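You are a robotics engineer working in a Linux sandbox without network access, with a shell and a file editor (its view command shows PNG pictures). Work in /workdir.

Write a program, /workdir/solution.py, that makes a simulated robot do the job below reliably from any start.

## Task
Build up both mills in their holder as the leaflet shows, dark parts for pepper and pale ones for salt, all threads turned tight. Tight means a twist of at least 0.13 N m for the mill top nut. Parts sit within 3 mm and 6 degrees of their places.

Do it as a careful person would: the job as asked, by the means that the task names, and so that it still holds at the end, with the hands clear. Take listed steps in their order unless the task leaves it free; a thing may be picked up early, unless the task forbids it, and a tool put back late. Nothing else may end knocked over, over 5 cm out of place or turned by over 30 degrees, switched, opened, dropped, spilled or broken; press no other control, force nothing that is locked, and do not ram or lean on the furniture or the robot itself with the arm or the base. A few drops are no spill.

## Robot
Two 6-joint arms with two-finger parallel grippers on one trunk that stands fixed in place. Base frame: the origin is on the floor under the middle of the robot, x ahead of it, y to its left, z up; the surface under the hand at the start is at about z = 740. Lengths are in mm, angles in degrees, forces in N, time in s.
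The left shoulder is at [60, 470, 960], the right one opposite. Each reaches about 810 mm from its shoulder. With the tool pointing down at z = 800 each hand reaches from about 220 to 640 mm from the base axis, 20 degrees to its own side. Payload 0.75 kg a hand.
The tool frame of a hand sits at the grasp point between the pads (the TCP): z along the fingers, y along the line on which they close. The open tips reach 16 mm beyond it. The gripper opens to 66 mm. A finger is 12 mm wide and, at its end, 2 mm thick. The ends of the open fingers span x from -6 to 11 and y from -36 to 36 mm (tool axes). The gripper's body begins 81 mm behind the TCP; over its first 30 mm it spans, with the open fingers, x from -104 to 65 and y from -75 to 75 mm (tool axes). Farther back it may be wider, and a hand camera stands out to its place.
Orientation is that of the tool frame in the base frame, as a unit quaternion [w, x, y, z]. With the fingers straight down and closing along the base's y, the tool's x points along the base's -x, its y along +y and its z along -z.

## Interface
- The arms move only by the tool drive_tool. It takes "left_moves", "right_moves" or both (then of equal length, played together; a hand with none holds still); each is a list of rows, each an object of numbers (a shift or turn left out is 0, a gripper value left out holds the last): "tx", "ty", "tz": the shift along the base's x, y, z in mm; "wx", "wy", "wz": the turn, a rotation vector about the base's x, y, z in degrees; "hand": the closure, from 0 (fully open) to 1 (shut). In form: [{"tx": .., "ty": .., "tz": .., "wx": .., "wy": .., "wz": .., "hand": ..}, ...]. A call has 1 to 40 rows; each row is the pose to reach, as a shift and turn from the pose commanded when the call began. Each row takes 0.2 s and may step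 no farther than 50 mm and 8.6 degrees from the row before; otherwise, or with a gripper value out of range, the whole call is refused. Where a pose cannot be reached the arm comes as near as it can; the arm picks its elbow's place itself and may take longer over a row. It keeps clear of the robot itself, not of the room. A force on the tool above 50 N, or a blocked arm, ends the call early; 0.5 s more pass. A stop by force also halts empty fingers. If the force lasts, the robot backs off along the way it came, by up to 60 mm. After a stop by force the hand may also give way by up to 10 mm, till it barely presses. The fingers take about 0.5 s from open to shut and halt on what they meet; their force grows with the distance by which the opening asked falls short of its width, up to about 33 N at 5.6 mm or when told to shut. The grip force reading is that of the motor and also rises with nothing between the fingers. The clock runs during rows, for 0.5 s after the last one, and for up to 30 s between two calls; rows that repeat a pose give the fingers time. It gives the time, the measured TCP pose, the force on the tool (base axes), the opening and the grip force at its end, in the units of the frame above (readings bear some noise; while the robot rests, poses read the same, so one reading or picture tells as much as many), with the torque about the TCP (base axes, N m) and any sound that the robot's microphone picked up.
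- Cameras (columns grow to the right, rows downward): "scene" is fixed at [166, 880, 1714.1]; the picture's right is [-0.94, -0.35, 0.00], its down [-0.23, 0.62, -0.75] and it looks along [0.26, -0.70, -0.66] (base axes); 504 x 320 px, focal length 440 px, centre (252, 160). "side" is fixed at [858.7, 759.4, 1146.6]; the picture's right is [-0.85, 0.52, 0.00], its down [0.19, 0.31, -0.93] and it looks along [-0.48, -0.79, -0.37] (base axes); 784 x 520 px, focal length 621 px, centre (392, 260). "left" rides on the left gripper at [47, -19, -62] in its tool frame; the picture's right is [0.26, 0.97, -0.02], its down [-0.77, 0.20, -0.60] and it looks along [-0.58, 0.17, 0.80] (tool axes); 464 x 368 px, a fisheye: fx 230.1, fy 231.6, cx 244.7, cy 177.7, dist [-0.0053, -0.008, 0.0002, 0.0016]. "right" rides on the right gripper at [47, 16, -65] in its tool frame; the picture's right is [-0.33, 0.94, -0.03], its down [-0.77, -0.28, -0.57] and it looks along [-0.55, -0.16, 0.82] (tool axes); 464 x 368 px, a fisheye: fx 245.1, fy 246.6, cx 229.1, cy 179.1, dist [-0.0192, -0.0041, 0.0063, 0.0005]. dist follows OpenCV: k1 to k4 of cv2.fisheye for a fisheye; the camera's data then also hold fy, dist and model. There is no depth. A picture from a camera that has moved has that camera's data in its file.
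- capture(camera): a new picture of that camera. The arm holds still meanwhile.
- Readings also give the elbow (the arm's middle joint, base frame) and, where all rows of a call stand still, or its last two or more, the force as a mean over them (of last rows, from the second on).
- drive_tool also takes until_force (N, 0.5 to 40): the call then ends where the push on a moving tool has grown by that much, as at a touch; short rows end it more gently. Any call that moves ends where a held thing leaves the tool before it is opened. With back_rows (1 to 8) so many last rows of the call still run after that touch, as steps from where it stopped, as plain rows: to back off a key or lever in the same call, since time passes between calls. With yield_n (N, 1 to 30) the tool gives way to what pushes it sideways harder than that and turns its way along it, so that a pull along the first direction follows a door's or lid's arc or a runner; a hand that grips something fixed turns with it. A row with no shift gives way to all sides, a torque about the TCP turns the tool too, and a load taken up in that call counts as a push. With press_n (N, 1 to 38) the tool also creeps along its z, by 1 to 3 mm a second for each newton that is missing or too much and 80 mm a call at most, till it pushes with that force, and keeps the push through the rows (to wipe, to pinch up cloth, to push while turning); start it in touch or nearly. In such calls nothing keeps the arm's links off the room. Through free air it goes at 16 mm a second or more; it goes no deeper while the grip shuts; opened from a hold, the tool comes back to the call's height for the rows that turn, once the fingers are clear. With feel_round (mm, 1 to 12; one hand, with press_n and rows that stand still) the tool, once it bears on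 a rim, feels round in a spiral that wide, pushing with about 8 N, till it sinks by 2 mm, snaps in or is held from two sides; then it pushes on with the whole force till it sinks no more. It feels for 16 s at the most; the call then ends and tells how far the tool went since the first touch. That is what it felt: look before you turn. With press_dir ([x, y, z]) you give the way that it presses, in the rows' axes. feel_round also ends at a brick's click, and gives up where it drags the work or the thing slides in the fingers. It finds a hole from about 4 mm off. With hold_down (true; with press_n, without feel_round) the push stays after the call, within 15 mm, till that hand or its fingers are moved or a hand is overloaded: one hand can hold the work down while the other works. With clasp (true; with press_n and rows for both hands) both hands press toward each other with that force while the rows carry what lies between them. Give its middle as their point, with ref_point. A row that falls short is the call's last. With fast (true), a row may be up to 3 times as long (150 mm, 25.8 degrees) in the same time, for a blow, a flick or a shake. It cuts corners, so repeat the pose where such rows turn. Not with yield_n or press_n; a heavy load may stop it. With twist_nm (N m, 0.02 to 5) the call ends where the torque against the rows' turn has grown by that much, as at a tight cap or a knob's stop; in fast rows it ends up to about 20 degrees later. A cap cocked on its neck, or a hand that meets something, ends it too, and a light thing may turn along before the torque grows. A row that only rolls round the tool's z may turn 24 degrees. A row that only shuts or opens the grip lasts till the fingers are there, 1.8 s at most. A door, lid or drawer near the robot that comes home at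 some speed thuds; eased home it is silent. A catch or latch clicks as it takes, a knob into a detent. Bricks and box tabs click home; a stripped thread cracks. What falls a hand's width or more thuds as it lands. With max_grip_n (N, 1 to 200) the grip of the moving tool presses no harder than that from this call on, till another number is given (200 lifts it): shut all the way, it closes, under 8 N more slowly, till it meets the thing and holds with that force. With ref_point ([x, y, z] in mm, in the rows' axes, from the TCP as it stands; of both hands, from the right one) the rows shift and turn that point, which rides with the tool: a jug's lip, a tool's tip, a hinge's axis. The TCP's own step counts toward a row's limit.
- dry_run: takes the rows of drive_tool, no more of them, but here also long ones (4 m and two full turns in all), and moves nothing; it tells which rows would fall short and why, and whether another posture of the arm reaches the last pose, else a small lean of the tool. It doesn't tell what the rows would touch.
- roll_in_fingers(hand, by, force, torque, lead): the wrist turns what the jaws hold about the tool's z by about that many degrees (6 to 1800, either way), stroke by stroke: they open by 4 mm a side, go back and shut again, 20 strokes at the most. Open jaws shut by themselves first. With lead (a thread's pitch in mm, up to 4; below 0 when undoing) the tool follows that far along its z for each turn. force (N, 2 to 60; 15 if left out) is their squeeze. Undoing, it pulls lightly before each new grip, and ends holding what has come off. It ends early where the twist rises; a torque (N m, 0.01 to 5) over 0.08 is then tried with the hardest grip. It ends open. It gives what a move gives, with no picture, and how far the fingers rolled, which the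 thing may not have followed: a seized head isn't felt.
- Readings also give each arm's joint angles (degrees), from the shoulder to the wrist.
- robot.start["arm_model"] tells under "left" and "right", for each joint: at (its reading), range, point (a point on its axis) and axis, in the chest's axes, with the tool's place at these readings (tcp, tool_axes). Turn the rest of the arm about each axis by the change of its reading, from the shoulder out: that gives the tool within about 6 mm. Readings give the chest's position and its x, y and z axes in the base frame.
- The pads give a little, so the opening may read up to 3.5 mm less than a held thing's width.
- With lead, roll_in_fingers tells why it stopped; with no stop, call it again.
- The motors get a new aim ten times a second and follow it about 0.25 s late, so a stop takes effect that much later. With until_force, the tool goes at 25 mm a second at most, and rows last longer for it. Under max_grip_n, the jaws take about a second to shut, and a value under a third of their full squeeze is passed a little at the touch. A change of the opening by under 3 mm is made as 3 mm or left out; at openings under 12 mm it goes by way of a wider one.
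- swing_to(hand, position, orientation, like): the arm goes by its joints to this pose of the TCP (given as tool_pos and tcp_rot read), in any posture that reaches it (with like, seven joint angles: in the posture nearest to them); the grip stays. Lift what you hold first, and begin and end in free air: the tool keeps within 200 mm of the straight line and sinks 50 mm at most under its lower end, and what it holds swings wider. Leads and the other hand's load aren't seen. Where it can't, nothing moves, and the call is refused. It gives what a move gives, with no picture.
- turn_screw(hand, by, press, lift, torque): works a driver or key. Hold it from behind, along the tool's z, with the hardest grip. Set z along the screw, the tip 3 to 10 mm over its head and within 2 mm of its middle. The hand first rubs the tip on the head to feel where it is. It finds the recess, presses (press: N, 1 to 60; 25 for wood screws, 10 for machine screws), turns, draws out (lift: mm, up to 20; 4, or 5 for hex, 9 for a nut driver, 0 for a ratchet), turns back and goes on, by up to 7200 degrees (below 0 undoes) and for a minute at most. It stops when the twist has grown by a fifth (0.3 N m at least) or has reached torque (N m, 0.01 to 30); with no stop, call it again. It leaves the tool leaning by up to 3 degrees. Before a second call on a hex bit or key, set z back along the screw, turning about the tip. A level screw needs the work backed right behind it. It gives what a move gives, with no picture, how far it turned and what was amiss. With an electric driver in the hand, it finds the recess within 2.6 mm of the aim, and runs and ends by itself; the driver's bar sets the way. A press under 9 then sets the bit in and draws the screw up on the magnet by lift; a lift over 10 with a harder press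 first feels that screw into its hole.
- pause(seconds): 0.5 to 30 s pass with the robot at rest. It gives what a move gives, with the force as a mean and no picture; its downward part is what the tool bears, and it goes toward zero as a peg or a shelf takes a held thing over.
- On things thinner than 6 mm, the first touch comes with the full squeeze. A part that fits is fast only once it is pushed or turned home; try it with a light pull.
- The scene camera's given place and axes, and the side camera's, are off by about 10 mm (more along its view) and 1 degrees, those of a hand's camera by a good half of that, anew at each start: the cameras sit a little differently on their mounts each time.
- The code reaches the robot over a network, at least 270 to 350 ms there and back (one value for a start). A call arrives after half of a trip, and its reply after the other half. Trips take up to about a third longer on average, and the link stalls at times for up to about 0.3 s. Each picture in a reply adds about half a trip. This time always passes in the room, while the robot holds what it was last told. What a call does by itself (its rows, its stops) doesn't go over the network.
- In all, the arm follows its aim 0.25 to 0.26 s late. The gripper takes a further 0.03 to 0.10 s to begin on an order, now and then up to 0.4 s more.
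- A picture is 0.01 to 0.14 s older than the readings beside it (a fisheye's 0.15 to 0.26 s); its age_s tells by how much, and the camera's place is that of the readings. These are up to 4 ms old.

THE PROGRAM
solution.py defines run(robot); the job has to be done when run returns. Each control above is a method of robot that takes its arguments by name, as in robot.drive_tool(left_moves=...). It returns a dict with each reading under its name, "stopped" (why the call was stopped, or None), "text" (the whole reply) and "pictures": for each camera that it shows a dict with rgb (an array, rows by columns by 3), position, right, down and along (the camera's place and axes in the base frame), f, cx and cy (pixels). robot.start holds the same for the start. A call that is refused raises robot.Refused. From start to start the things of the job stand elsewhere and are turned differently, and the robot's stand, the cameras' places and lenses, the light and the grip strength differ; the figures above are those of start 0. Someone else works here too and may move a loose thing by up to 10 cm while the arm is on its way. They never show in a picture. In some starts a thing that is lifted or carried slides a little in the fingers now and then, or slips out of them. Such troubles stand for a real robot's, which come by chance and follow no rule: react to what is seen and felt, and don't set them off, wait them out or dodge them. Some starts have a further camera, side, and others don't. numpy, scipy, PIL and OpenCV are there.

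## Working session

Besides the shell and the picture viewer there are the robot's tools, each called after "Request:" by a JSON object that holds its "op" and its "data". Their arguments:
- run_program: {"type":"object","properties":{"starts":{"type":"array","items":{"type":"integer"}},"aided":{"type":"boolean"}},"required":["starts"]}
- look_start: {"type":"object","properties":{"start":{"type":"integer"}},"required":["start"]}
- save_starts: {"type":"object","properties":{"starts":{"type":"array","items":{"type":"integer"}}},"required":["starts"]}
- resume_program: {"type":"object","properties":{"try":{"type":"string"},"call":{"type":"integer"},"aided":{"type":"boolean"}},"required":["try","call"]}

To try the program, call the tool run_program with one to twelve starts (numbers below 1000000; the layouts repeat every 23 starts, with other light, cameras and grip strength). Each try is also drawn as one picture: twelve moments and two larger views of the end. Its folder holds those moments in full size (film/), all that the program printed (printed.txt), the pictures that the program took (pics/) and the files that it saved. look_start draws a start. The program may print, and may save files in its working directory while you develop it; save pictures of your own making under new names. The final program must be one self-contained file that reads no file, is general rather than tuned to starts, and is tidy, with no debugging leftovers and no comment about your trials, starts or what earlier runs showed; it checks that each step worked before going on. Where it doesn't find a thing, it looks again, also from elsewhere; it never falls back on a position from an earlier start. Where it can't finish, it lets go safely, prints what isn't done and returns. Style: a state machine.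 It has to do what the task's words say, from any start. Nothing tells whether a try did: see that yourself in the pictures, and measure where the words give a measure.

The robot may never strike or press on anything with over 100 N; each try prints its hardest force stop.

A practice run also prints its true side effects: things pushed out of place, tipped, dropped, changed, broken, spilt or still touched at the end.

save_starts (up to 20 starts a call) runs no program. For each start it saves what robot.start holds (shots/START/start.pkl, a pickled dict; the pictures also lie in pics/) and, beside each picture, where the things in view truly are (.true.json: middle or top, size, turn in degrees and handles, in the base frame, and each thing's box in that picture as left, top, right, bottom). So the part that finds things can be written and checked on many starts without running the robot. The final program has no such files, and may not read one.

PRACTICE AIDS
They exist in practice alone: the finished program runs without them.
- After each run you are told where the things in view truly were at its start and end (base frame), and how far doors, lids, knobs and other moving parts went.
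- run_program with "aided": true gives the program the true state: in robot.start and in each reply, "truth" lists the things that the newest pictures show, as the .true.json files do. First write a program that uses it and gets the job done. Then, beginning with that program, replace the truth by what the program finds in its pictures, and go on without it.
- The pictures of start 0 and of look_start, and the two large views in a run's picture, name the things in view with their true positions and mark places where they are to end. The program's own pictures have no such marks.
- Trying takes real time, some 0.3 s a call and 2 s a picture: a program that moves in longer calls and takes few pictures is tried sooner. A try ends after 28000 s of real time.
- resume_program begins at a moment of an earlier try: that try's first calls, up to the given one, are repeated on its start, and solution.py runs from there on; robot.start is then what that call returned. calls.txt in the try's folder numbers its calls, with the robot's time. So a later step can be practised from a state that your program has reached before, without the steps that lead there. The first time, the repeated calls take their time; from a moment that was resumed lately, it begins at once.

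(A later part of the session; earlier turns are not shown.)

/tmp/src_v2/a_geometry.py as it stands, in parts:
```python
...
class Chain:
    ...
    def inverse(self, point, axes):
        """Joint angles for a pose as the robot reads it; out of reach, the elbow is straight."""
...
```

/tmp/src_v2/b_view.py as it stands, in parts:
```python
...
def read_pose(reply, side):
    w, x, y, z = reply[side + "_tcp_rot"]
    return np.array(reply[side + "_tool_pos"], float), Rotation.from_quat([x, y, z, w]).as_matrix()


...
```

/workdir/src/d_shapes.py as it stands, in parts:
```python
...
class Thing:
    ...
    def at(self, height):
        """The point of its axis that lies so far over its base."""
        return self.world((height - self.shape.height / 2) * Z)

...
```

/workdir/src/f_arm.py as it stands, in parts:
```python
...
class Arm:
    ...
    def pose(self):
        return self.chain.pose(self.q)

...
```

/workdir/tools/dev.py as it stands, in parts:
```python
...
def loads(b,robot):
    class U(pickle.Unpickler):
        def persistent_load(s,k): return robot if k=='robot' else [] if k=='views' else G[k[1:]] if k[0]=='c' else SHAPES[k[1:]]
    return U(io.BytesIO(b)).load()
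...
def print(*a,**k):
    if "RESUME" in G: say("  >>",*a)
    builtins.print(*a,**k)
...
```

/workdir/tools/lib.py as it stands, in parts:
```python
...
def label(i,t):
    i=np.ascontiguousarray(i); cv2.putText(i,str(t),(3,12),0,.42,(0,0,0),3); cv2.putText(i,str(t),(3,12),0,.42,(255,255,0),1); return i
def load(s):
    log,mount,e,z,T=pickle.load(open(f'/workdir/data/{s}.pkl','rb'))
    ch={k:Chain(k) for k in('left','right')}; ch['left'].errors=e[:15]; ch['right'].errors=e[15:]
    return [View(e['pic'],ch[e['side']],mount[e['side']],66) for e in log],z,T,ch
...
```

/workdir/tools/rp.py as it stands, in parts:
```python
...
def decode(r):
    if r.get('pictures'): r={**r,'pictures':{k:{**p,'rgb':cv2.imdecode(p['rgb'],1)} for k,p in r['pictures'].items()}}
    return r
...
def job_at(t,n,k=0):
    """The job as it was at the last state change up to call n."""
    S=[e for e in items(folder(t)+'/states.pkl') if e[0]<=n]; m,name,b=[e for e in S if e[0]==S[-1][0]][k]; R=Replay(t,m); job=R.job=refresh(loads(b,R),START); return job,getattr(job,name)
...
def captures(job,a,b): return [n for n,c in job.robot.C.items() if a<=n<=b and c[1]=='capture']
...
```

```bash
cd /workdir && sed -n 228,265p src/h_job.py; cat tools/lg; cat tools/dev.py; cat tools/mk.py; cat tools/py
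```

```text
        arm, poses = hold_by_cup(room, self.arms, tow_tracks(room, self.arms, self.holder, self.boards, nuts, self.random))
        self.use(arm)
        point, axes = poses[0]
        point = point + self.measure_holder([self.look_from(point - 45 * axes[:, 2], axes, TOWING_GAP)])
        self.origin = self.origin or self.holder
        arm.straight(point + 18 * Z, axes)
        self.release = TOWING_GAP - 8
        arm.advance(TIPS, point + axes @ TIPS, -Z, (12, 7, 3, 0))
        arm.fingers(66)
        if not TOWING_GAP < arm.gap < 55:
            raise Trouble("the fingers aren't in the cup")
        self.drag(poses, 0.5)
        point, axes = arm.pose
        self.let_go()
        self.measure_holder([self.look_from(self.holder.middle + 130 * Z + side * axes[:, 1], axes, 66)
                             for side in (-40, 40)], point)
        return self.choose

    def fetch(self):
        """Slide a holder that has strayed back to where the building began."""
        self.origin = self.origin or self.workplace
        self.slide_to(self.workplace)
        return self.choose

    def put_back(self):
        """Slide the holder back to its old place."""
        if norm(self.origin.middle - self.holder.middle) < 35 and angle(self.origin.axes[:, 0], self.holder.axes[:, 0]) < 22:
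            self.origin = None
        if not self.origin or self.visits["put_back"] > 7:
            return self.finish
        self.slide_to(self.origin)
        return self.put_back

    def slide_to(self, goal):
        """Slide the holder toward the goal, by the foot of the mill that has the farther to go."""
        track = slide(self.holder, (goal.middle - self.holder.middle) * [1, 1, 0], turn_vector(goal.axes @ self.holder.axes.T)[2])
        pinch = max(HolderShape.CUPS.values(), key=lambda cup: norm(goal.world(cup) - self.holder.world(cup))) + 32 * Z
        arm, poses = hold_by_mill(self.room(self.built()), self.room(), self.arms, track, self.holder.world(pinch))
#!/bin/bash
# lg RUN FROM TO [grep -v pattern]: the log between two call numbers, condensed
/workdir/tools/log.sh $1 | awk -v a=$2 -v b=$3 '/^[0-9]/{n=$1} n>=a&&n<=b' | awk '/measure_held|fit [0-9]+ (pick|check)/{k=$2 $3; if(k==last) next; last=k} {print}' | sed -E 's/^([0-9]+) [0-9]+s /\1 /; s/true-fit/tf/; s/moved/mv/; s/measure_//; s/ fit //; s/; the commanded pose.*//; s/drive_tool //' | grep -vE "${4:-^$}" | cut -c1-230


# ======================= development layer (not part of the final program)
import pickle, io, base64, time, traceback
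np.set_printoptions(precision=1,suppress=True,linewidth=200)
G=globals()
class P(pickle.Pickler):
    def persistent_id(s,o):
        if type(o).__name__ in('Rec','Replay'): return 'robot'
        if isinstance(o,type) and o.__name__ in('Job','Arm','Chain','Thing','Grip','View','Trouble'): return 'c'+o.__name__
        if isinstance(o,list) and o and type(o[0]).__name__=='View': return 'views'
        for k,v in SHAPES.items():
            if o is v: return 's'+k
def dumps(o): b=io.BytesIO(); P(b).dump(o); return b.getvalue()
def loads(b,robot):
    class U(pickle.Unpickler):
        def persistent_load(s,k): return robot if k=='robot' else [] if k=='views' else G[k[1:]] if k[0]=='c' else SHAPES[k[1:]]
    return U(io.BytesIO(b)).load()
def refresh(job,start):
    class R: pass
    R.start=start; new=Job(R)
    for a,b in zip([job]+job.arms,[new]+new.arms):
        for k in list(a.__dict__):
            if hasattr(type(a),k): del a.__dict__[k]
        for k,v in b.__dict__.items(): a.__dict__.setdefault(k,v)
    return job
import builtins
def say(*a): builtins.print(*a,file=open('dev.txt','a'))
def print(*a,**k):
    if "RESUME" in G: say("  >>",*a)
    builtins.print(*a,**k)
class Rec:
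    def __init__(s,robot,n): s.r=robot; s.start=robot.start; s.Refused=robot.Refused; s.n=n; s.truth=[]; s.keep('start',{},robot.start)
    def keep(s,name,kw,r):
        r=dict(r)
        if r.get('pictures'): r['pictures']={k:{**p,'rgb':cv2.imencode('.jpg',np.asarray(p['rgb'],np.uint8),[1,96,cv2.IMWRITE_JPEG_SAMPLING_FACTOR,cv2.IMWRITE_JPEG_SAMPLING_FACTOR_444])[1]} for k,p in r['pictures'].items()}; s.truth=r.get('truth') or []
        pickle.dump((s.n,name,kw,r),open('calls.pkl','ab'))
    def __getattr__(s,name):
        def call(**kw):
            s.n+=1; r=getattr(s.r,name)(**kw); s.keep(name,kw,r)
            if r.get('stopped') or name=='roll_in_fingers': say('   !',s.n,name,{k:v for k,v in kw.items() if 'moves' not in k},r.get('stopped'),'|',r['text'].split('time_s')[0][:300].replace('\n',' '))
            return r
        return call
def true_of(robot,th):
    T=[t for t in robot.truth if (th.kind if th.kind!='shaft' else 'grinder shaft') in t['name']]
    if not T: return ''
    t=min(T,key=lambda t:norm(t['centre']-th.middle)); return f"true-fit {t['centre']-th.middle} tilt {t.get('tilt')}"+(f" dyaw {wrap(t['yaw']-bearing(th.axes[:,0]),60):.0f}" if th.kind in('shaft','holder') else '')
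def hook(robot,job):
    adv=Arm.advance; nud=Arm.drive; S={}
    def advance(s,local,goal,way,stops,*a,**k):
        S['t']=(local,goal); S['o']=[]; r=adv(s,local,goal,way,stops,*a,**k); say('   adv',robot.n,r,*S['o']); S.clear(); return r
    def feel(s,local,goal,*a):
        S["t"]=(local,goal); S["o"]=[]; fee(s,local,goal,*a); say("   feel",robot.n,*S["o"]); S.clear()
    fee=Arm.feel_in; Arm.feel_in=feel
    def drive(s,v,*a,**k):
        r=nud(s,v,*a,**k)
        if S: S['o'].append('(%.1f %.1f %.1f)'%tuple(s.where(S['t'][0])-S['t'][1]))
        return r
    Arm.advance=advance; Arm.drive=drive
    import inspect
    cg=Job.nut_has_caught
    def caught(s): r=cg(s); say('   caught',r); return r
    Job.nut_has_caught=caught
    for name in('coils','glitter','cone_margin'):
        def w2(th,views,f=G[name]):
            r=f(th,views)
            if 'self' in inspect.currentframe().f_back.f_locals: say('  ',f.__name__,'%.2f'%r)
            return r
        G[name]=w2
    for name in('fit','best_fit'):
        def wrapper(th,views,*a,f=G[name],**k):
            t0=th if isinstance(th,Thing) else th[0]; m=t0.middle.copy(); r=f(th,views,*a,**k); who=inspect.currentframe().f_back
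            if 'self' in who.f_locals:
                held=norm(r.middle)<300; w=r.moved(*job.arm.pose) if held else r
                say('   fit',robot.n,who.f_code.co_name,r.kind,r.at(job.grip.height) if held else r.middle,'moved',r.at(job.grip.height)-job.gripped.at(job.grip.height) if held else r.middle-m,'tilt %.1f m %.2f'%(w.tilt,r.margin),true_of(robot,w))
            return r
        G[name]=wrapper
def run(robot):
    robot=Rec(robot,RESUME[0] if RESUME else 0); t0=time.time()
    if RESUME:
        job=loads(base64.b64decode(RESUME[2]),robot); state=getattr(job,RESUME[1])
        for a in job.arms:
            if a.side+'_tool_pos' in robot.start: a.note(robot.start)
    else: job=Job(robot); state=job.start
    if PATCH: pickle.dump((robot.n,state.__name__,dumps(job)),open('states.pkl','ab'))
    hook(robot,job); exec(PATCH,{**G,'job':job,'robot':robot}); count=0; seen={}; last=None
    try:
      while state:
        pickle.dump((robot.n,state.__name__,dumps(job)),open('states.pkl','ab')); name=state.__name__; done=sum(len(s[1:]) for s in job.stacks.values()); count+=1; seen[name]=seen.get(name,0)+1; times=seen[name]
        say(robot.n,'%.0fs'%(time.time()-t0),name,done,*((job.arm.side,job.mill,job.part.kind,job.part.shade,job.part.middle,'pitch',job.grip.pitch,'h',job.grip.height,'aside'*bool(job.spot)) if name=='pick' else ('gap',job.arm.gap) if name in('aim','put_aside') else ()))
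        if name=='choose' and last=='survey': say('   loose',*[f'{p.kind}{(p.shade or "")[:1]}({p.middle[0]:.0f},{p.middle[1]:.0f})'+f'L{p.tilt:.0f}'*int(p.tilt>15)+f':{p.sure:.2f}' for p in job.loose],'holder %.2f'%job.holder.margin)
        last=name
        if eval(STOP): builtins.print('dev stop',name,done); break
        state=job.step(state) if hasattr(job,'step') else state()
    except Exception: say(traceback.format_exc()); print('crash',traceback.format_exc()[-300:])
# mk.py [-r try call [-n state]] [-s stop expression] [-p patch code] [-f]: builds solution.py with the development layer
import argparse
from rp import *
ap=argparse.ArgumentParser(); ap.add_argument('-r',nargs=2); ap.add_argument('-n'); ap.add_argument('-s',default='count>400'); ap.add_argument('-p',default=''); a=ap.parse_args()
R=None
if a.r:
    n=int(a.r[1]); job,state=job_at(a.r[0],n); assert job.robot.n==n; R=(n,a.n or state.__name__,base64.b64encode(dumps(job)).decode()); print('resume',R[:2])
src=''.join(open(f).read() for f in sorted(glob.glob('/workdir/src/*.py')))+open('/workdir/tools/dev.py').read()+f'RESUME={R!r}\nSTOP={a.s!r}\nPATCH={a.p!r}\n'
compile(src,'s','exec'); open('/workdir/solution.py','w').write(src)
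#!/bin/bash
# runs a script from stdin with the replay tools loaded; a stale picture is removed first
rm -f /workdir/view/a.png; cd /workdir/tools; (echo "from rp import *"; cat) | OMP_NUM_THREADS=1 OPENBLAS_NUM_THREADS=1 python3 - "$@"
```

```bash
cd /workdir && ls runs | tail -20; ls runs/032_start23; wc -l runs/032_start23/printed.txt; grep -n "screw\|regrip\|tighten\|nut" runs/032_start23/printed.txt | cut -c1-260 | head -80
```

```text
030_start3
031_start10
031_start13
031_start16
031_start17
031_start19
031_start23
031_start27
031_start38
031_start6
031_start7
031_start8
031_start9
032_start10
032_start13
032_start17
032_start23
032_start7
032_start8
032_start9
calls.pkl
calls.txt
dev.txt
film
film.png
pics
printed.txt
solution.py
states.pkl
5 runs/032_start23/printed.txt
1:regrip: the nut isn't in the fingers
2:regrip: the nut isn't in the fingers
```

```bash
cd /workdir && sed -n 265,290p src/h_job.py; grep -n "pick 12" runs/032_start23/dev.txt; tools/lg 032_start23 690 2000 | cut -c1-200 | tail -90
```

```text
        arm, poses = hold_by_mill(self.room(self.built()), self.room(), self.arms, track, self.holder.world(pinch))
        self.use(arm)
        point, axes = poses[0]
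        self.measure_holder([self.look_from(point - 50 * axes[:, 2], axes, 66)])
        self.release = 66
        arm.advance(12 * Z, self.holder.world(pinch), axes[:, 2], (36, 24, 14, 6, 0), 6)
        arm.fingers(0)
        if arm.gap < 42:
            raise Trouble("the mill isn't in the fingers")
        self.drag([(point - 2 * Z, axes) for point, axes in poses], 1)
        point, axes = arm.pose
        self.let_go()
        self.measure_holder([arm.look(), self.look_from(point - 80 * axes[:, 2] + 30 * Z, axes)], point + 12 * axes[:, 2])

    def drag(self, poses, resting):
        """Take the gripped holder through these tool poses."""
        point, axes = self.arm.pose
        holder = self.holder.moved(-point @ axes, axes.T)
        self.arm.follow([self.arm.chain.solve(*pose) for pose in poses[1:]], step=10, resting=resting)
        holder = holder.moved(*self.arm.pose)
        holder.middle[2], holder.axes = self.holder.middle[2], turn(bearing(holder.axes[:, 0]) * Z)
        self.take_holder(holder)

    def measure_holder(self, views, pivot=None):
        """See where the holder is, which may have swung about a pivot; returns how far off it was."""
        old = self.holder
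295:638 1236s pick 12 left salt nut None [446.2 285.8 746.3] pitch 0 h 10 
357:813 1823s pick 12 right salt nut None [ 481.6 -269.4  753. ] pitch 0 h 10 
379:844 1879s pick 12 right salt nut None [ 365.6 -270.   745.7] pitch 0 h 10 
693 screw 12
694 regrip 12
 adv 698 True (-0.5 1.3 -2.4) (-0.2 -0.2 -1.8)
699 screw 12
700 regrip 12
 adv 704 True (0.3 -0.9 -2.0) (0.1 -0.3 -2.0)
705 screw 12
708 regrip 12
 adv 712 True (-0.7 1.9 -2.9) (-0.2 -0.7 -0.2)
713 screw 12
716 regrip 12
 adv 720 True (0.3 -0.6 -2.1) (-0.4 0.9 -2.8)
721 screw 12
724 regrip 12
 adv 728 True (-0.1 1.0 -3.1) (0.3 0.2 -0.4)
 >> regrip: the nut isn't in the fingers
729 recover 12
731 check 12
736 mill head [272.1 -6. 876.7] mv [0.6 8.9 -0.5] tilt 0.7 m 0.23 tf [-3.1 -3. -1.7] tilt 0
736 check nut [273.1 -6.4 901.8] mv [0.7 -0.2 -0.5] tilt 0.8 m 0.26 tf [-3.1 -2.6 -0.8] tilt 0
738 regrip 12
 adv 744 True (-0.2 1.5 19.6) (-0.4 -0.1 8.9) (-0.6 0.1 -0.6) (-0.2 -0.2 -1.5)
 >> regrip: the nut isn't in the fingers
745 recover 12
747 start 12
751 survey 12
813 survey shaft [343.3 -83.3 825.] mv [1.3 0.4 -1.4] tilt 1.2 m 0.05 tf [-3.3 0.3 3.] tilt 0 dyaw 25
813 survey body [342.1 -84.2 805.1] mv [0.6 -0. -2.9] tilt 0.7 m 0.11 tf [-2.1 0.2 3.9] tilt 0
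813 survey head [342. -85.3 874.6] mv [0. -1. 0.6] tilt 0.8 m 0.25 tf [-2. 1.3 0.4] tilt 0
813 survey shaft [272. -8.8 826.9] mv [0.2 -0.3 0.4] tilt 1.0 m 0.02 tf [-3. -0.2 1.1] tilt 0 dyaw -30
813 survey body [270.7 -8.8 808.1] mv [-0.3 -0.1 -0.1] tilt 0.5 m 0.09 tf [-1.7 -0.2 0.9] tilt 0
813 survey head [270.8 -7.6 878.6] mv [-0.6 1.3 4.1] tilt 2.7 m 0.16 tf [-2.8 -1.4 -3.6] tilt 0
813 choose 12
 loose nut(482,-269):1.09 nut(632,99)L46:1.02 holder 0.24
813 pick 12 right salt nut None [481.6 -269.4 753.] pitch 0 h 10 
818 pick nut [481.8 -269.5 752.6] mv [0.1 -0.1 -0.3] tilt 1.1 m 0.27 tf [-1.8 1.5 3.4] tilt 0
 adv 823 True (0.2 0.7 24.2) (1.1 0.8 16.2) (0.0 0.3 7.8) (0.1 0.4 3.6) (-1.5 -0.4 -1.5)
824 lift 12
826 held nut [-0.3 -0. 9.] mv [0.1 -0. -0.1] tilt 0.9 m 0.45 tf [-1.8 1.5 3.6] tilt 0
826 aim 12 gap 20.8
832 held nut [-0.1 -0. 8.7] mv [0.4 -0. -0.4] tilt 0.5 m 0.53 tf [-1.7 2.1 1.1] tilt 1
832 mill head [270.8 -10.4 876.9] mv [-0.6 -1.5 2.4] tilt 0.7 m 0.19 tf [-2.8 1.4 -1.9] tilt 0
832 rod shaft [272.4 -8.2 826.5] mv [0.5 0.3 -0.1] tilt 0.6 m 0.04 tf [-3.4 -0.8 1.5] tilt 0 dyaw -30
 >> aim: the shaft isn't where it was
832 recover 12
832 lift 12
834 held nut [-0.2 -0.1 8.8] mv [0.2 -0.1 -0.3] tilt 0.9 m 0.48 tf [-1.5 2.2 1.2] tilt 1
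834 put_aside 12 gap 20.8
837 held nut [-0.4 0.1 8.9] mv [0. 0.1 -0.3] tilt 0.4 m 0.38 tf [-0.4 0.8 3.2] tilt 0
 adv 842 True (-0.1 -0.0 4.8) (-1.0 -0.4 1.8) (-1.4 -0.8 -1.9) (2.0 1.5 -2.1)
844 choose 12
844 pick 12 right salt nut None [365.6 -270. 745.7] pitch 0 h 10 
848 pick nut [366.7 -270.3 746.] mv [1.1 -0.3 0.3] tilt 1.5 m 0.36 tf [-1.7 1.3 3.] tilt 0
 adv 853 True (2.9 2.3 26.6) (0.3 0.8 14.3) (-1.7 -0.5 6.0) (-1.9 -0.7 2.8) (-1.1 0.2 -0.3)
854 lift 12
856 held nut [-0.4 -0.1 11.4] mv [0. -0.1 -0.] tilt 0.8 m 0.40 tf [-1.3 1.3 2.4] tilt 0
856 aim 12 gap 21.7
861 held nut [-0.3 -0.1 11.4] mv [0.2 -0.1 -0.1] tilt 0.8 m 0.54 tf [-2. 1.7 0.4] tilt 1
861 mill head [270.7 -10.6 876.8] mv [-0.7 -1.7 2.3] tilt 0.7 m 0.19 tf [-2.7 1.6 -1.8] tilt 0
861 rod shaft [272.7 -8.2 826.5] mv [0.9 0.4 -0.] tilt 0.7 m 0.03 tf [-3.7 -0.8 1.5] tilt 0 dyaw -30
 >> aim: the shaft isn't where it was
861 recover 12
861 lift 12
```

```bash
cd /workdir && cat tools/rp.py; cat > tools/scr.py <<'EOF'
from rp import *
import sys
def calls(t):
    f=open(f'/workdir/runs/{t}/calls.pkl','rb')
    while 1:
        try: yield pickle.load(f)
        except EOFError: return
def states(t):
    f=open(f'/workdir/runs/{t}/states.pkl','rb')
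    while 1:
        try: yield pickle.load(f)
        except EOFError: return
for t in sys.argv[1:]:
    S=list(states(t)); C={c[0]:c for c in calls(t)}; print('==',t)
    for (n,name,b),(m,nx,_) in zip(S,S[1:]):
        if name in('screw','regrip','tighten'):
            job=loads(b,None); s=job.arm.side; r=C[m][3]; ch=job.arm.chain; q=ch.inverse(*read_pose(r,s)); p,a=ch.pose(q); pin=p+12*a[:,2]
            seat,_=job.seat(job.mill)
            print(m,name[:3],'gap',r[s+'_finger_gap'],'w %.1f'%job.grip.width,'rel',(pin-np.r_[job.tip[:2],seat.at(10)[2]]).round(1),'tw',r[s+'_moment'][2],'F',r[s+'_contact_force'][2],(r['stopped'] or '')[:25])
EOF
cd tools; OMP_NUM_THREADS=1 python3 scr.py 032_start23 032_start13 032_start7
```

```text
# replay of recorded tries, and a kinematic stand-in for the robot
from lib import *
import lib
exec(open('/workdir/tools/dev.py').read(),lib.__dict__); from lib import *
def items(f):
    f=open(f,'rb')
    while True:
        try: yield pickle.load(f)
        except EOFError: return
def folder(t): return glob.glob(f'/workdir/runs/*{t}')[-1]
def decode(r):
    if r.get('pictures'): r={**r,'pictures':{k:{**p,'rgb':cv2.imdecode(p['rgb'],1)} for k,p in r['pictures'].items()}}
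    return r
START=decode(next(items(folder('021_start5')+'/calls.pkl'))[3])
class Replay:
    class Refused(Exception): pass
    def __init__(s,t,n=0,upto=1e9):
        s.C={c[0]:c for c in items(folder(t)+'/calls.pkl')}; s.n=n; s.start=decode(s.C[min(s.C)][3]); s.upto=upto; s.st=None; s.pic={}
    def __getattr__(s,name):
        def call(**kw):
            s.n+=1
            if s.n in s.C and s.n<=s.upto and s.C[s.n][1]==name: return decode(s.C[s.n][3])
            s.upto=0; job=s.job; r={'stopped':'torque grew' if 'twist_nm' in kw and job.strokes>1 else None,'text':''}
            for a in job.arms:
                p,A=a.chain.forward(a.q); gap=a.gap
                if a.side+'_moves' in kw:
                    p,A=a.chain.forward(a.command); rows=kw[a.side+'_moves']; m=rows[-1]; v=np.array([[x[k] for k in('tx','ty','tz','wx','wy','wz')] for x in rows])
                    assert norm(np.diff(np.r_[v[:1]*0,v],axis=0)[:,:3]).max()<50
                    c=a.chain.inverse(p+v[-1,:3],turn(v[-1,3:])@A); p,A=a.chain.forward(np.clip(a.q,c+a.lag(c)[1],c+a.lag(c)[0]))
                    if 'hand' in m: gap=(job.grip.width-.7 if job.release!=66 else 47) if m['hand']==1 else 44 if m['hand']==0 and not v.any() else 66-66*m['hand']
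                if kw.get('hand')==a.side: p,A=a.chain.forward(a.command)
                x,y,z,w=Rotation.from_matrix(A).as_quat(); r.update({a.side+'_moment':[0,0,.3],a.side+'_tool_pos':p,a.side+'_tcp_rot':[w,x,y,z],a.side+'_finger_gap':gap})
                if kw.get('camera')==a.side:
                    pic=START['pictures'][a.side]; B=A@a.mount[1]
                    r['pictures']={a.side:{**pic,'position':p+A@a.mount[0],'right':B[:,0],'down':B[:,1],'along':B[:,2]}}
            return r
        return call
def job_at(t,n,k=0):
    """The job as it was at the last state change up to call n."""
    S=[e for e in items(folder(t)+'/states.pkl') if e[0]<=n]; m,name,b=[e for e in S if e[0]==S[-1][0]][k]; R=Replay(t,m); job=R.job=refresh(loads(b,R),START); return job,getattr(job,name)
def view_at(job,n):
    C=job.robot.C; side=C[n][2]['camera']; a=[a for a in job.arms if a.side==side][0]
    gap=next(C[i][3][side+'_finger_gap'] for i in range(n,-1,-1) if side+'_finger_gap' in C[i][3])
    v=View(decode(C[n][3])['pictures'][side],a.chain,a.mount,gap); v.truth=C[n][3].get('truth'); v.n=n; return v
def captures(job,a,b): return [n for n,c in job.robot.C.items() if a<=n<=b and c[1]=='capture']
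def moves(t):
    """(n, side, commands of the rows, q before, q after) of all drive calls."""
    S={e[0]:e[2] for e in items(folder(t)+'/states.pkl')}; out=[]; cmd={}; q={}
    for n,name,kw,r in items(folder(t)+'/calls.pkl'):
        for side in('left','right'):
            ch=Chain(side)
            if side+'_tool_pos' not in r: continue
            q1=ch.inverse(*read_pose(r,side))
            if name=='swing_to' and kw['hand']==side: cmd[side]=np.delete(kw['like'],2)
            if side+'_moves' in kw:
                p,A=ch.forward(cmd[side]); cs=np.array([cmd[side]]+[ch.inverse(p+[m['tx'],m['ty'],m['tz']],turn([m['wx'],m['wy'],m['wz']])@A) for m in kw[side+'_moves']]); cmd[side]=cs[-1]; out.append((n,side,cs,q[side],q1))
            q[side]=q1
        if n in S: cmd={a.side:a.command for a in loads(S[n],None).arms}
    return out
if __name__=='__main__':
    job,state=job_at(sys.argv[1],int(sys.argv[2])); real=lib.fit
    if len(sys.argv)>3: job.robot.upto=int(sys.argv[3])
    if len(sys.argv)>4: exec(sys.argv[4])
    def fake(th,views,*a,**k):
        if job.robot.upto: return real(th,views,*a,**k)
        real(copy.copy(th),views,*a,**k); th.margin=.5; return th
    lib.fit=fake; o=[]
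    try:
        while state and len(o)<150: o.append(state.__name__); state=job.step(state) if hasattr(job,'step') else state()
    finally: print(*o,job.robot.n)
== 032_start23
676 scr gap 21.8 w 23.3 rel [ 1.7 -0.2  4.5] tw 0.02 F 6.5 
681 reg gap 22.3 w 23.3 rel [-0.3  0.2  2.7] tw 0.03 F -0.4 
682 scr gap 22.3 w 23.3 rel [1.9 1.7 2. ] tw 0.03 F 0.2 
687 reg gap 21.8 w 23.3 rel [-0.7  1.2  2.5] tw -0.02 F -0.1 
688 scr gap 21.8 w 23.3 rel [1.9 1.4 2.6] tw 0.0 F 0.1 
693 reg gap 22.3 w 23.3 rel [0.  0.2 0.1] tw 0.01 F 1.8 
694 scr gap 22.3 w 23.3 rel [ 2.4  1.4 -0.9] tw 0.07 F 0.6 
699 reg gap 21.7 w 23.3 rel [-0.2 -0.3 -0.2] tw 0.01 F 0.6 
700 scr gap 21.7 w 23.3 rel [ 3.1 -0.2 -0.4] tw 0.05 F 2.8 
705 reg gap 22.3 w 23.3 rel [-0.4  1.4 -1.1] tw 0.01 F -0.5 
708 scr gap 22.3 w 23.3 rel [ 2.2  1.2 -1.3] tw -0.01 F 4.3 
713 reg gap 21.8 w 23.3 rel [ 0.9 -2.5 -0.5] tw -0.01 F 6.6 
716 scr gap 21.8 w 23.3 rel [ 3.1 -0.9 -0.8] tw 0.06 F 1.1 
721 reg gap 22.1 w 23.3 rel [-0.4  1.3 -2.6] tw 0.04 F 0.1 
724 scr gap 19.6 w 23.3 rel [ 1.7  2.  -3.6] tw 0.05 F -0.1 
729 reg gap 0.0 w 23.3 rel [-0.1 -0.4 -0.1] tw 0.01 F -2.3 
745 reg gap 19.8 w 23.3 rel [ 0.  -0.3 -2.7] tw -0.06 F 4.6 
== 032_start13
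824 scr gap 23.0 w 24.5 rel [ 4.2 -0.5  7.3] tw 0.04 F 4.7 
829 reg gap 23.0 w 24.5 rel [-1.2 -0.7  2. ] tw -0.03 F 0.3 
830 scr gap 22.8 w 24.5 rel [-0.2 -2.1  1.4] tw 0.02 F -0.1 
835 reg gap 23.2 w 24.5 rel [-0.8 -1.9  0.7] tw 0.01 F 1.4 
836 scr gap 23.2 w 24.5 rel [ 0.1 -2.4  2.6] tw 0.04 F 0.3 
841 reg gap 23.0 w 24.5 rel [-1.1 -0.5  2.8] tw -0.03 F 0.5 
842 scr gap 23.0 w 24.5 rel [ 0.8 -1.8  3.2] tw 0.05 F 2.5 
847 reg gap 23.4 w 24.5 rel [-0.5 -1.9  1.6] tw 0.0 F 0.8 
848 scr gap 23.4 w 24.5 rel [ 0.3 -1.8  0.8] tw 0.02 F 0.1 
853 reg gap 22.0 w 24.5 rel [-1.2 -2.1 -3.2] tw 0.02 F 0.8 
856 scr gap 22.0 w 24.5 rel [-0.  -2.5 -2.8] tw 0.03 F -2.2 
861 reg gap 23.2 w 24.5 rel [-1.6 -1.8 -2.4] tw -0.02 F 0.9 
862 scr gap 23.2 w 24.5 rel [-1.5 -0.7 -0.3] tw 0.04 F -5.9 stopped in row 16 (right 
873 tig gap 36.3 w 24.5 rel [ 1.4  2.  58.7] tw -0.02 F -5.2 
937 scr gap 22.8 w 24.5 rel [ 2.2 -0.  -0.3] tw 0.04 F 4.5 
942 reg gap 23.4 w 24.5 rel [-0.7 -1.   2.4] tw -0.02 F 2.0 
943 scr gap 23.2 w 24.5 rel [ 2.2 -0.   1.7] tw 0.02 F -0.2 
948 reg gap 23.2 w 24.5 rel [-0.3  0.4 -0.7] tw 0.03 F 1.6 
949 scr gap 23.2 w 24.5 rel [ 2.1  0.8 -0.2] tw -0.01 F -0.8 
954 reg gap 23.0 w 24.5 rel [-0.9 -0.2  1.6] tw -0.04 F -0.7 
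955 scr gap 23.0 w 24.5 rel [-0.7 -1.3  1.6] tw 0.02 F 0.2 
960 reg gap 22.0 w 24.5 rel [-0.1  0.5 -0.5] tw -0.03 F 0.2 
961 scr gap 22.0 w 24.5 rel [-0.  -1.  -0.3] tw 0.02 F 0.1 
966 reg gap 19.9 w 24.5 rel [-0.1 -0.3  0.4] tw -0.01 F -0.7 
981 reg gap 20.7 w 24.5 rel [-0.4  0.3 -1.1] tw -0.03 F 0.4 
== 032_start7
780 scr gap 21.3 w 23.5 rel [ 1.2 -1.9 -1.8] tw 0.07 F 4.7 
785 reg gap 22.4 w 23.5 rel [-0.  -1.2  6.9] tw 0.02 F 1.6 
786 scr gap 22.4 w 23.5 rel [1.9 0.1 6.4] tw -0.01 F -0.6 
791 reg gap 22.4 w 23.5 rel [0.4 0.4 1.6] tw -0.01 F 4.4 
792 scr gap 22.4 w 23.5 rel [1.6 2.1 0.8] tw 0.01 F 0.4 
797 reg gap 22.4 w 23.5 rel [-0.6  1.1  0.2] tw 0.0 F 0.7 
798 scr gap 22.4 w 23.5 rel [ 2.1 -0.4  0.6] tw 0.04 F 0.8 
803 reg gap 22.7 w 23.5 rel [0.1 0.2 0.2] tw -0.04 F -0.6 
804 scr gap 22.4 w 23.5 rel [ 1.7  1.9 -0.3] tw 0.02 F 0.4 
809 reg gap 22.1 w 23.5 rel [-0.7  0.7 -0.9] tw -0.05 F 0.4 
811 scr gap 0.0 w 23.5 rel [2.8 0.2 0.6] tw -0.02 F -0.8 stopped in row 11 (left h
826 reg gap 22.4 w 23.5 rel [-0.3  0.5 -1.9] tw -0.01 F 0.3 
827 scr gap 22.1 w 23.5 rel [ 1.2  1.4 -2. ] tw -0.03 F 1.6 stopped in row 4 (left ha
837 tig gap 35.1 w 23.5 rel [ 3.4 -3.4 50.5] tw 0.02 F -4.8 
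934 scr gap 22.4 w 23.5 rel [-4.1  0.4 18.9] tw 0.02 F -3.8 
940 reg gap 0.0 w 23.5 rel [-0.4  0.1  0.1] tw 0.02 F 2.5 
```

```bash
cd /workdir && cat src/d_shapes.py | sed -n 1,247p
```

```text
# ------------------------------------------------------------------ shapes

class Turned:
    """A solid of revolution, from its half section: (radius, height) up the outside, then down the bore."""

    def __init__(self, *section):
        self.section = np.array(section, float)
        self.radius, self.height = self.section.max(0)
        self.section[:, 1] -= self.height / 2
        self.sides = np.roll(self.section, -1, 0) - self.section
        self.normals = unit(self.sides)[:, ::-1] * [1, -1]
        self.sharp = (self.normals * np.roll(self.normals, 1, 0)).sum(1) < 0.8
        solid = np.zeros((int(self.height * 8), int(self.radius * 8)), np.uint8)
        cv2.fillPoly(solid, [np.int32(np.array(section) * 8)], 1)
        self.solid = cv2.erode(solid, np.ones((4, 4)))
        i, share = spread_over(np.ceil(norm(self.sides) / 3).astype(int) * (self.normals[:, 0] > -0.1))
        at = self.section[i] + share[:, None] * self.sides[i]
        i, share = spread_over(np.ceil(at[:, 0] * 1.5).astype(int))
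        self.skin = heading(360 * share) * at[i, :1] + Z * at[i, 1:]

    def depth(self, axis):
        """How far it reaches below its middle when its axis points this way."""
        return (self.section @ [norm(axis[:2]), -axis[2]]).max()

    def contour(self, eye, spacing):
        """Points and tangents of the outline and rims that show from the eye, all in the solid's frame."""
        toward, far = bearing(eye), np.hypot(eye[0], eye[1]) + 1e-6
        (r, z), (nr, nz) = self.section.T, self.normals.T
        count = np.ceil(2 * np.pi * r / spacing).astype(int)
        i, share = spread_over(count)
        facing = [nr[k] * (far * np.cos(2 * np.pi * share) - r[i]) + nz[k] * (eye[2] - z[i]) > 0 for k in (i, i - 1)]
        shows = np.where(self.sharp[i], facing[0] | facing[1], facing[0] != facing[1])
        i, out = i[shows], heading(toward + 360 * share[shows])
        points, tangents = [out * r[i, None] + Z * z[i, None]], [out[:, [1, 0, 2]] * [-1, 1, 0]]
        graze = (r - nz * (eye[2] - z) / (nr + 1e-9)) / far
        i, share = spread_over(np.round(norm(self.sides) / spacing).astype(int) * ((abs(graze) < 1) & (nr > 0)))
        at = self.section[i] + share[:, None] * self.sides[i]
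        for way in (-1, 1):
            out = heading(toward + way * np.degrees(np.arccos(graze[i])))
            points.append(out * at[:, :1] + Z * at[:, 1:])
            tangents.append(unit(out * self.sides[i, :1] + Z * self.sides[i, 1:]))
        points, tangents = np.concatenate(points), np.concatenate(tangents)
        shows = ~self.hides(points, eye)
        return points[shows], tangents[shows]

    def hides(self, points, eye):
        way = unit(eye - points)
        reach = np.hypot(self.radius, self.height / 2)
        nearest = -(points * way).sum(1)
        along = np.linspace(np.maximum(nearest - reach, 1), np.maximum(nearest + reach, 1), 24, axis=1)
        ray = points[:, None] + way[:, None] * along[..., None]
        return sample(self.solid, 8 * np.stack([norm(ray[..., :2]), ray[..., 2] + self.height / 2], -1)).any(1)


def spread_over(counts):
    """For so many even samples on each item: the item's number and the share of the way along it."""
    item = np.repeat(np.arange(len(counts)), counts)
    return item, (np.arange(len(item)) - (np.cumsum(counts) - counts)[item] + 0.5) / counts[item]


def along_lines(starts, ends, spacing):
    """Points and tangents on straight edges."""
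    i, share = spread_over(np.ceil(norm(ends - starts) / spacing).astype(int))
    return starts[i] + share[:, None] * (ends - starts)[i], unit(ends - starts)[i]


class Keyed(Turned):
    """A turned solid that is six-sided between two heights: a shaft's foot, or the socket for it."""

    def __init__(self, corner, low, high, *section):
        super().__init__(*section)
        self.corner, self.high = corner, high - self.height / 2
        ring = corner * heading(np.arange(30, 360, 60)) + (low - self.height / 2) * Z
        self.lines = np.r_[ring, ring], np.r_[np.roll(ring, 1, 0), ring + (high - low) * Z]

    def contour(self, eye, spacing):
        points, tangents = super().contour(eye, spacing)
        keep = (norm(points[:, :2]) > self.corner) | (points[:, 2] > self.high + 0.1)
        flats = np.array(along_lines(*self.lines, spacing))
        return np.concatenate([(points[keep], tangents[keep]), flats[:, ~self.hides(flats[0], eye)]], 1)


class HolderShape:
    """The plate with its two cups; the frame's origin is under the plate."""
    radius, height = 111, 28.6
    CUP = Keyed(11.1, 7.1, 7.1, (30.5, 0), (30.5, 14.5), (26.9, 14.5), (25.1, 12.9), (25.1, 7.1), (0, 7.1), (0, 0))
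    CUPS = {"pepper": np.array([-52.3, 5.5, 21.35]), "salt": np.array([52.3, 5.5, 21.35])}
    PLATE = np.array([(100, 47.6, 12), (-100, 47.6, 12), (-100, -47.6, 12), (100, -47.6, 12)])

    def __init__(self):
        self.skin = np.concatenate([self.rim(3)[0]] + [cup + self.CUP.skin for cup in self.CUPS.values()])

    def rim(self, spacing):
        return along_lines(self.PLATE, np.roll(self.PLATE, 1, 0), spacing)

    def contour(self, eye, spacing):
        pieces = [self.rim(spacing)]
        for cup in self.CUPS.values():
            points, tangents = self.CUP.contour(eye - cup, spacing)
            pieces.append((points + cup, tangents))
        points, tangents = np.concatenate(pieces, 1)
        shows = ~self.hides(points, eye)
        return points[shows], tangents[shows]

    def hides(self, points, eye):
        return np.any([self.CUP.hides(points - cup, eye - cup) for cup in self.CUPS.values()], 0)


SHAPES = {
    "holder": HolderShape(),
    "cup": HolderShape.CUP,
    "shaft": Keyed(10.5, 0, 6.8, (0, 0), (9.3, 0), (9.3, 6.8), (12.2, 6.8), (5.8, 20.6), (2.6, 20.6),
                   (2.6, 150.9), (0, 150.9)),
    "cone": Turned((0, 0), (9.8, 0), (9.8, 6.8), (12.2, 6.8), (5.8, 20.6), (0, 20.6)),
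    "ring": Turned((16.5, 0), (16.5, 13), (16, 15.2), (8.8, 15.2), (14.2, 0)),
    "spring": Turned((5.5, 0), (5.5, 26.5), (4, 26.5), (4, 0)),
    "body": Turned((23.7, 0), (23.9, 22), (21, 45), (21, 60), (23.8, 85), (23.4, 100),
                   (19.5, 100), (19.2, 94), (14.1, 94), (14.1, 20), (17.3, 16), (17.9, 0)),
    "guide": Turned((17.8, 0.3), (17.8, 4.7), (8.2, 4.7), (8.2, 14), (7.4, 16.2), (3.1, 16.2), (3.1, 1.6), (4.6, 0)),
    "head": Turned((22.8, 0), (23.4, 7), (23.4, 16), (23, 22), (20.4, 29.2), (3.3, 34.3), (3.3, 18), (9, 13), (9.3, 0)),
    "nut": Turned((4.7, 0), (4.7, 2.9), (10.1, 2.9), (11.3, 5.8), (11.9, 8.8), (11.8, 11.7), (11, 14.7), (9.6, 17.6),
                  (0, 17.6), (0, 10), (2.5, 10), (2.5, 0)),
}
DRUMS = {"shaft": [(12, 22), (2.5, 150.9)], "guide": [(17.8, 4.7), (8.2, 16.2)]}


def outside(excess):
    """Distance from a box, given how far a point lies beyond each pair of its faces."""
    return norm(np.maximum(excess, 0)) + np.minimum(excess.max(-1), 0)


class Thing:
    """Something that was seen: its middle, its axes and how well the pictures bear it out."""

    def __init__(self, kind, middle, axes, scale):
        self.kind, self.shape, self.scale = kind, SHAPES[kind], scale
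        self.middle, self.axes = np.array(middle, float), axes
        self.shade, self.margin = None, 0.0
        self.buried = 13 if kind == "shaft" else -np.inf

    @property
    def axis(self):
        return self.axes[:, 2]

    @property
    def tilt(self):
        return angle(self.axis, Z)

    @property
    def floor(self):
        return self.middle[2] - self.scale * self.shape.depth(self.axis)

    def at(self, height):
        """The point of its axis that lies so far over its base."""
        return self.world((height - self.shape.height / 2) * Z)

    def distance(self, points):
        """How far points are from its outside; below zero within."""
        local = self.local(points)
        if self.kind == "holder":
            parts = [outside(abs(local - 6 * Z) - [100, 47.6, 6.5])]
            drums = [(local - cup + 7.25 * Z, 30.5, 14.5) for cup in self.shape.CUPS.values()]
        else:
            parts, local = [], local + self.shape.height / 2 * Z
            drums = [(local, *drum) for drum in DRUMS.get(self.kind, [(self.shape.radius, self.shape.height)])]
        parts += [outside(np.stack([norm(p[..., :2]) - r, abs(p[..., 2] - h / 2) - h / 2], -1)) for p, r, h in drums]
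        return self.scale * np.min(parts, 0)

    def moved(self, point, axes):
        """A copy, taken from the frame with this pose into the frame around it."""
        other = copy.copy(self)
        other.middle, other.axes = point + axes @ self.middle, axes @ self.axes
        return other

    def local(self, points):
        return (points - self.middle) @ self.axes / self.scale

    def world(self, points):
        return self.middle + self.scale * points @ self.axes.T

    def colour(self, views):
        """The median colour of its skin in the views, against the table's wood; of a shaft, that of its cone."""
        skin = self.shape.skin
        if self.kind == "shaft":
            skin = skin[(abs(skin[:, 2] + 57) < 4) & (norm(skin[:, :2]) > 4)]
        seen = [np.zeros((1, 3))]
        for view in views:
            points = self.world(skin[~self.shape.hides(skin, self.local(view.eye))])
            seen.append(view.colours(view.project(points[view.sees(points)])))
        return np.median(np.concatenate(seen), 0)

    def edges(self, view, spacing, others=()):
        """Its edges in a view: points, pixels, normals, and how the edges shift as the points move."""
        points, tangents = self.shape.contour(self.local(view.eye), spacing * norm(view.eye - self.middle) / 240)
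        points, tangents = self.world(points), tangents @ self.axes.T
        shows = view.sees(points) & (self.local(points)[:, 2] > self.buried - self.shape.height / 2)
        for other in others:
            shows &= ~other.shape.hides(other.local(points), other.local(view.eye))
        points, tangents = points[shows], tangents[shows]
        across = unit(np.cross(points - view.eye, tangents))
        uv, ahead, aside = view.project(np.stack([points, points + 0.1 * tangents, points + 0.1 * across]))
        normal = unit(ahead - uv)[:, ::-1] * [1, -1]
        return points, uv, normal, across * 10 * ((aside - uv) * normal).sum(1)[:, None]


def edge_peaks(view, uv, normal, reach):
    """Edges on either side of expected ones: their offsets in pixels and their weights from 0 to 1."""
    steps = np.arange(-reach - 1, reach + 2)
    across, along = view.edge_strength(uv[:, None] + steps[:, None] * normal[:, None], normal[:, None])
    before, here, after = across[:, :-2], across[:, 1:-1], across[:, 2:]
    offset = steps[1:-1] + np.clip(0.5 * (after - before) / np.maximum(2 * here - before - after, 1e-3), -0.5, 0.5)
    strength = np.maximum(here - 1.5 * along[:, 1:-1], 0) ** 2 * (here > before) * (here >= after)
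    return offset, strength / (strength + 9)


def fit(thing, views, shift=10.0, tilt=10.0, stretch=0.0, spin=0.0, blurs=(4, 2, 1, 0.6), others=(), pivot=None):
    """Move the thing till its edges lie on those in the views.

    shift (mm, along its own axes), tilt and spin (degrees) and stretch tell how far it may be off;
    pivot is the height on its axis that it tilts about.
    """
    spread = np.r_[np.ones(3) * shift, np.radians([tilt, tilt, spin]), stretch] + 1e-6
    total = np.zeros(7)
    pivot = thing.shape.height / 2 if pivot is None else pivot
    for blur in blurs:
        rows, peaks = [], []
        for view in views:
            points, uv, normal, gain = thing.edges(view, max(2, blur), others)
            arm = points - thing.at(pivot)
            rows.append(np.c_[gain @ thing.axes, np.cross(arm, gain) @ thing.axes, (arm * gain).sum(1)])
            peaks.append(edge_peaks(view, uv, normal, max(5, int(2.5 * blur + 1))))
        slope, (offset, weight) = np.concatenate(rows), np.concatenate(peaks, 1)
        change = np.zeros(7)
        for _ in range(8):
            near = weight * np.exp(-0.5 * ((offset - (slope @ change)[:, None]) / blur) ** 2)
            share = near / (near.sum(1, keepdims=True) + 0.3) / blur ** 2 / 6
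            information = slope.T * share.sum(1) @ slope + np.diag(spread ** -2.0)
            change = np.linalg.solve(information, slope.T @ (share * offset).sum(1) - total / spread ** 2)
        total += change
        place = thing.at(pivot) + thing.axes @ change[:3]
        thing.axes = thing.axes @ turn(np.degrees(change[3:6]))
        thing.middle = thing.middle + place - thing.at(pivot)
        thing.scale *= 1 + change[6]
    thing.margin = (near.sum() - weight.mean(1).sum() * 2.5 * blur) / (len(near) + 10)
    return thing
```

```bash
cd /workdir && tools/py <<'EOF'
ims=[]
for t,a,b in (('032_start23',660,750),('032_start13',915,990)):
    job,_=job_at(t,a)
    ns=captures(job,a,b); print(ns)
    for n in ns[-4:]:
        im=decode(job.robot.C[n][3])['pictures'][job.robot.C[n][2]['camera']]['rgb']; ims.append(label(im.copy(),f'{t} {n}'))
cv2.imwrite('/workdir/view/a.png',np.vstack([np.hstack(ims[:4]),np.hstack(ims[4:8])])[...,::-1])
EOF
```

```text
[672, 674, 734, 736]
[916, 933, 935, 971, 973, 989]
```

View /workdir/view/a.png

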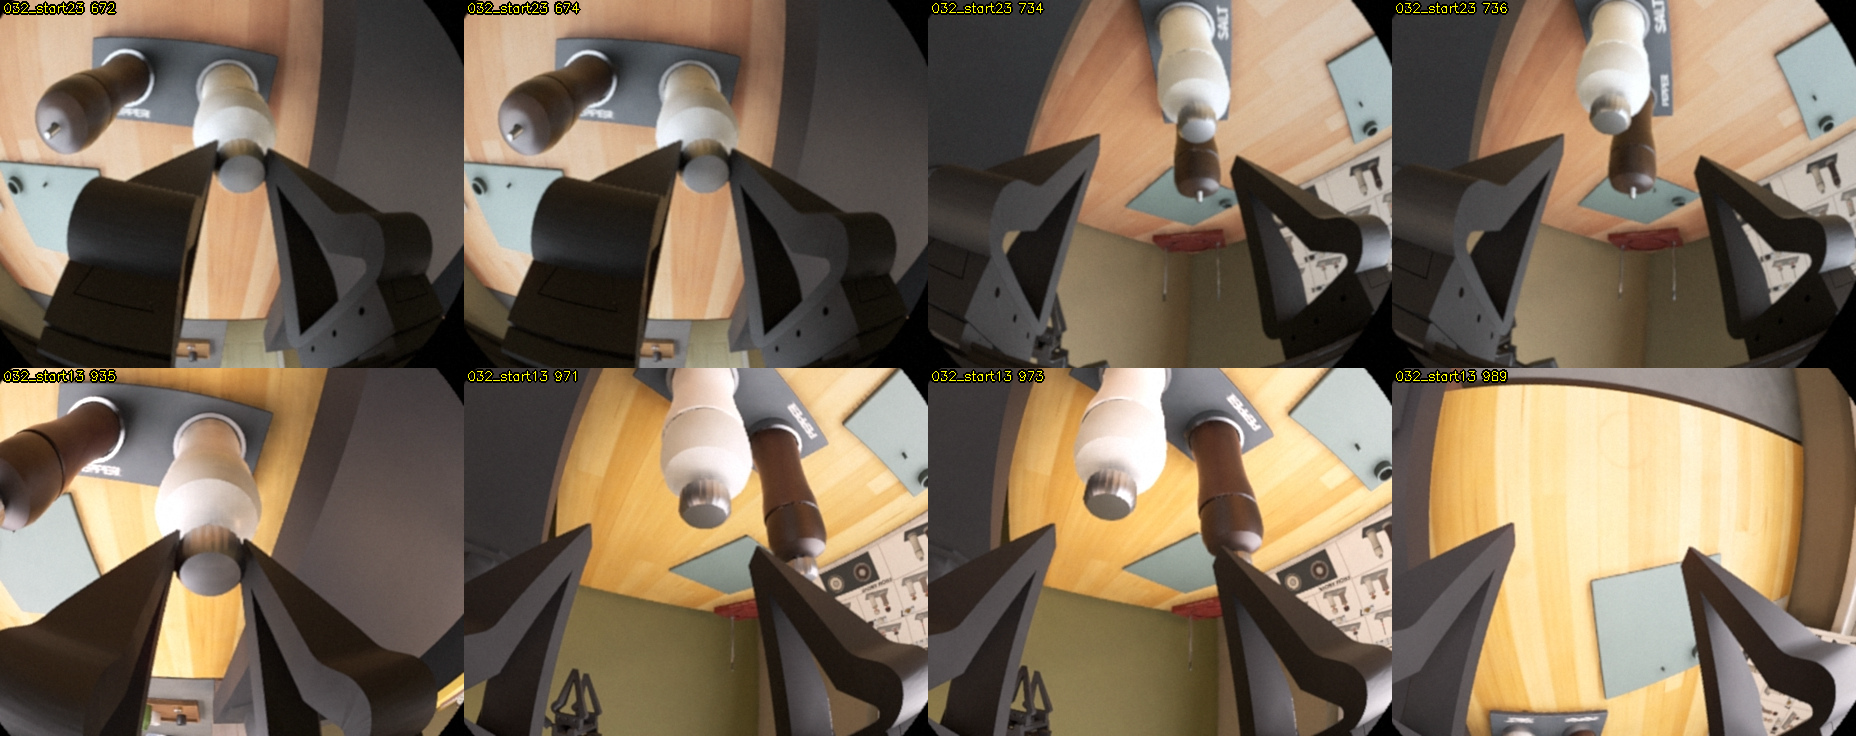

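```bash
cd /workdir && for s in 7 10 13; do echo == $s; grep -n -B4 "shaft isn't where" runs/032_start$s/dev.txt | cut -c1-170 | head -24; done
```

```text
== 7
198-   fit 501 measure_held body [ 2.8  0.5 12.7] moved [0.6 0.5 1. ] tilt 0.8 m 0.42 true-fit [2.4 4.9 1.6] tilt 1
199-   fit 501 measure_held body [ 2.8  0.5 12.7] moved [0.5 0.5 1. ] tilt 1.2 m 0.45 true-fit [2.7 3.7 1.5] tilt 1
200-   fit 501 measure_mill cup [373.1 -30.9 760.7] moved [0. 0. 0.] tilt 0.0 m 0.00 
201-   fit 501 measure_rod shaft [372.7 -30.6 828.7] moved [0. 0. 0.] tilt 0.3 m 0.00 true-fit [ 2.3  1.6 -0.7] tilt 0 dyaw 1
202:  >> aim: the shaft isn't where it was
== 10
207-   fit 516 measure_held body [ 2.6 -0.  11.7] moved [-0.2 -0.  -0. ] tilt 0.4 m 0.36 true-fit [ 1.2 -2.2  2.7] tilt 1
208-   fit 516 measure_held body [ 2.6 -0.  11.7] moved [-0.2 -0.  -0. ] tilt 0.4 m 0.36 true-fit [ 1.2 -2.2  2.7] tilt 1
209-   fit 516 measure_mill cup [355.5 -33.2 760.8] moved [0. 0. 0.] tilt 0.0 m 0.00 
210-   fit 516 measure_rod shaft [354.7 -33.3 828.5] moved [-0.  0.  0.] tilt 0.7 m 0.00 true-fit [-0.7 -2.7 -0.5] tilt 0 dyaw 0
211:  >> aim: the shaft isn't where it was
== 13
209-   fit 518 measure_held body [ 2.8  0.8 13.5] moved [1.5 0.8 0.9] tilt 0.8 m 0.46 true-fit [0.1 5.7 0.7] tilt 0
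210-   fit 518 measure_held body [ 2.7  0.7 13.7] moved [1.5 0.7 1.1] tilt 1.3 m 0.47 true-fit [0.1 5.8 0.8] tilt 0
211-   fit 518 measure_mill cup [264.6 -23.7 764.2] moved [0. 0. 0.] tilt 0.0 m 0.00 
212-   fit 518 measure_rod shaft [264.6 -24.5 835. ] moved [ 0. -0.  0.] tilt 1.2 m 0.00 true-fit [-0.6  1.5 -2. ] tilt 0 dyaw 1
213:  >> aim: the shaft isn't where it was
```

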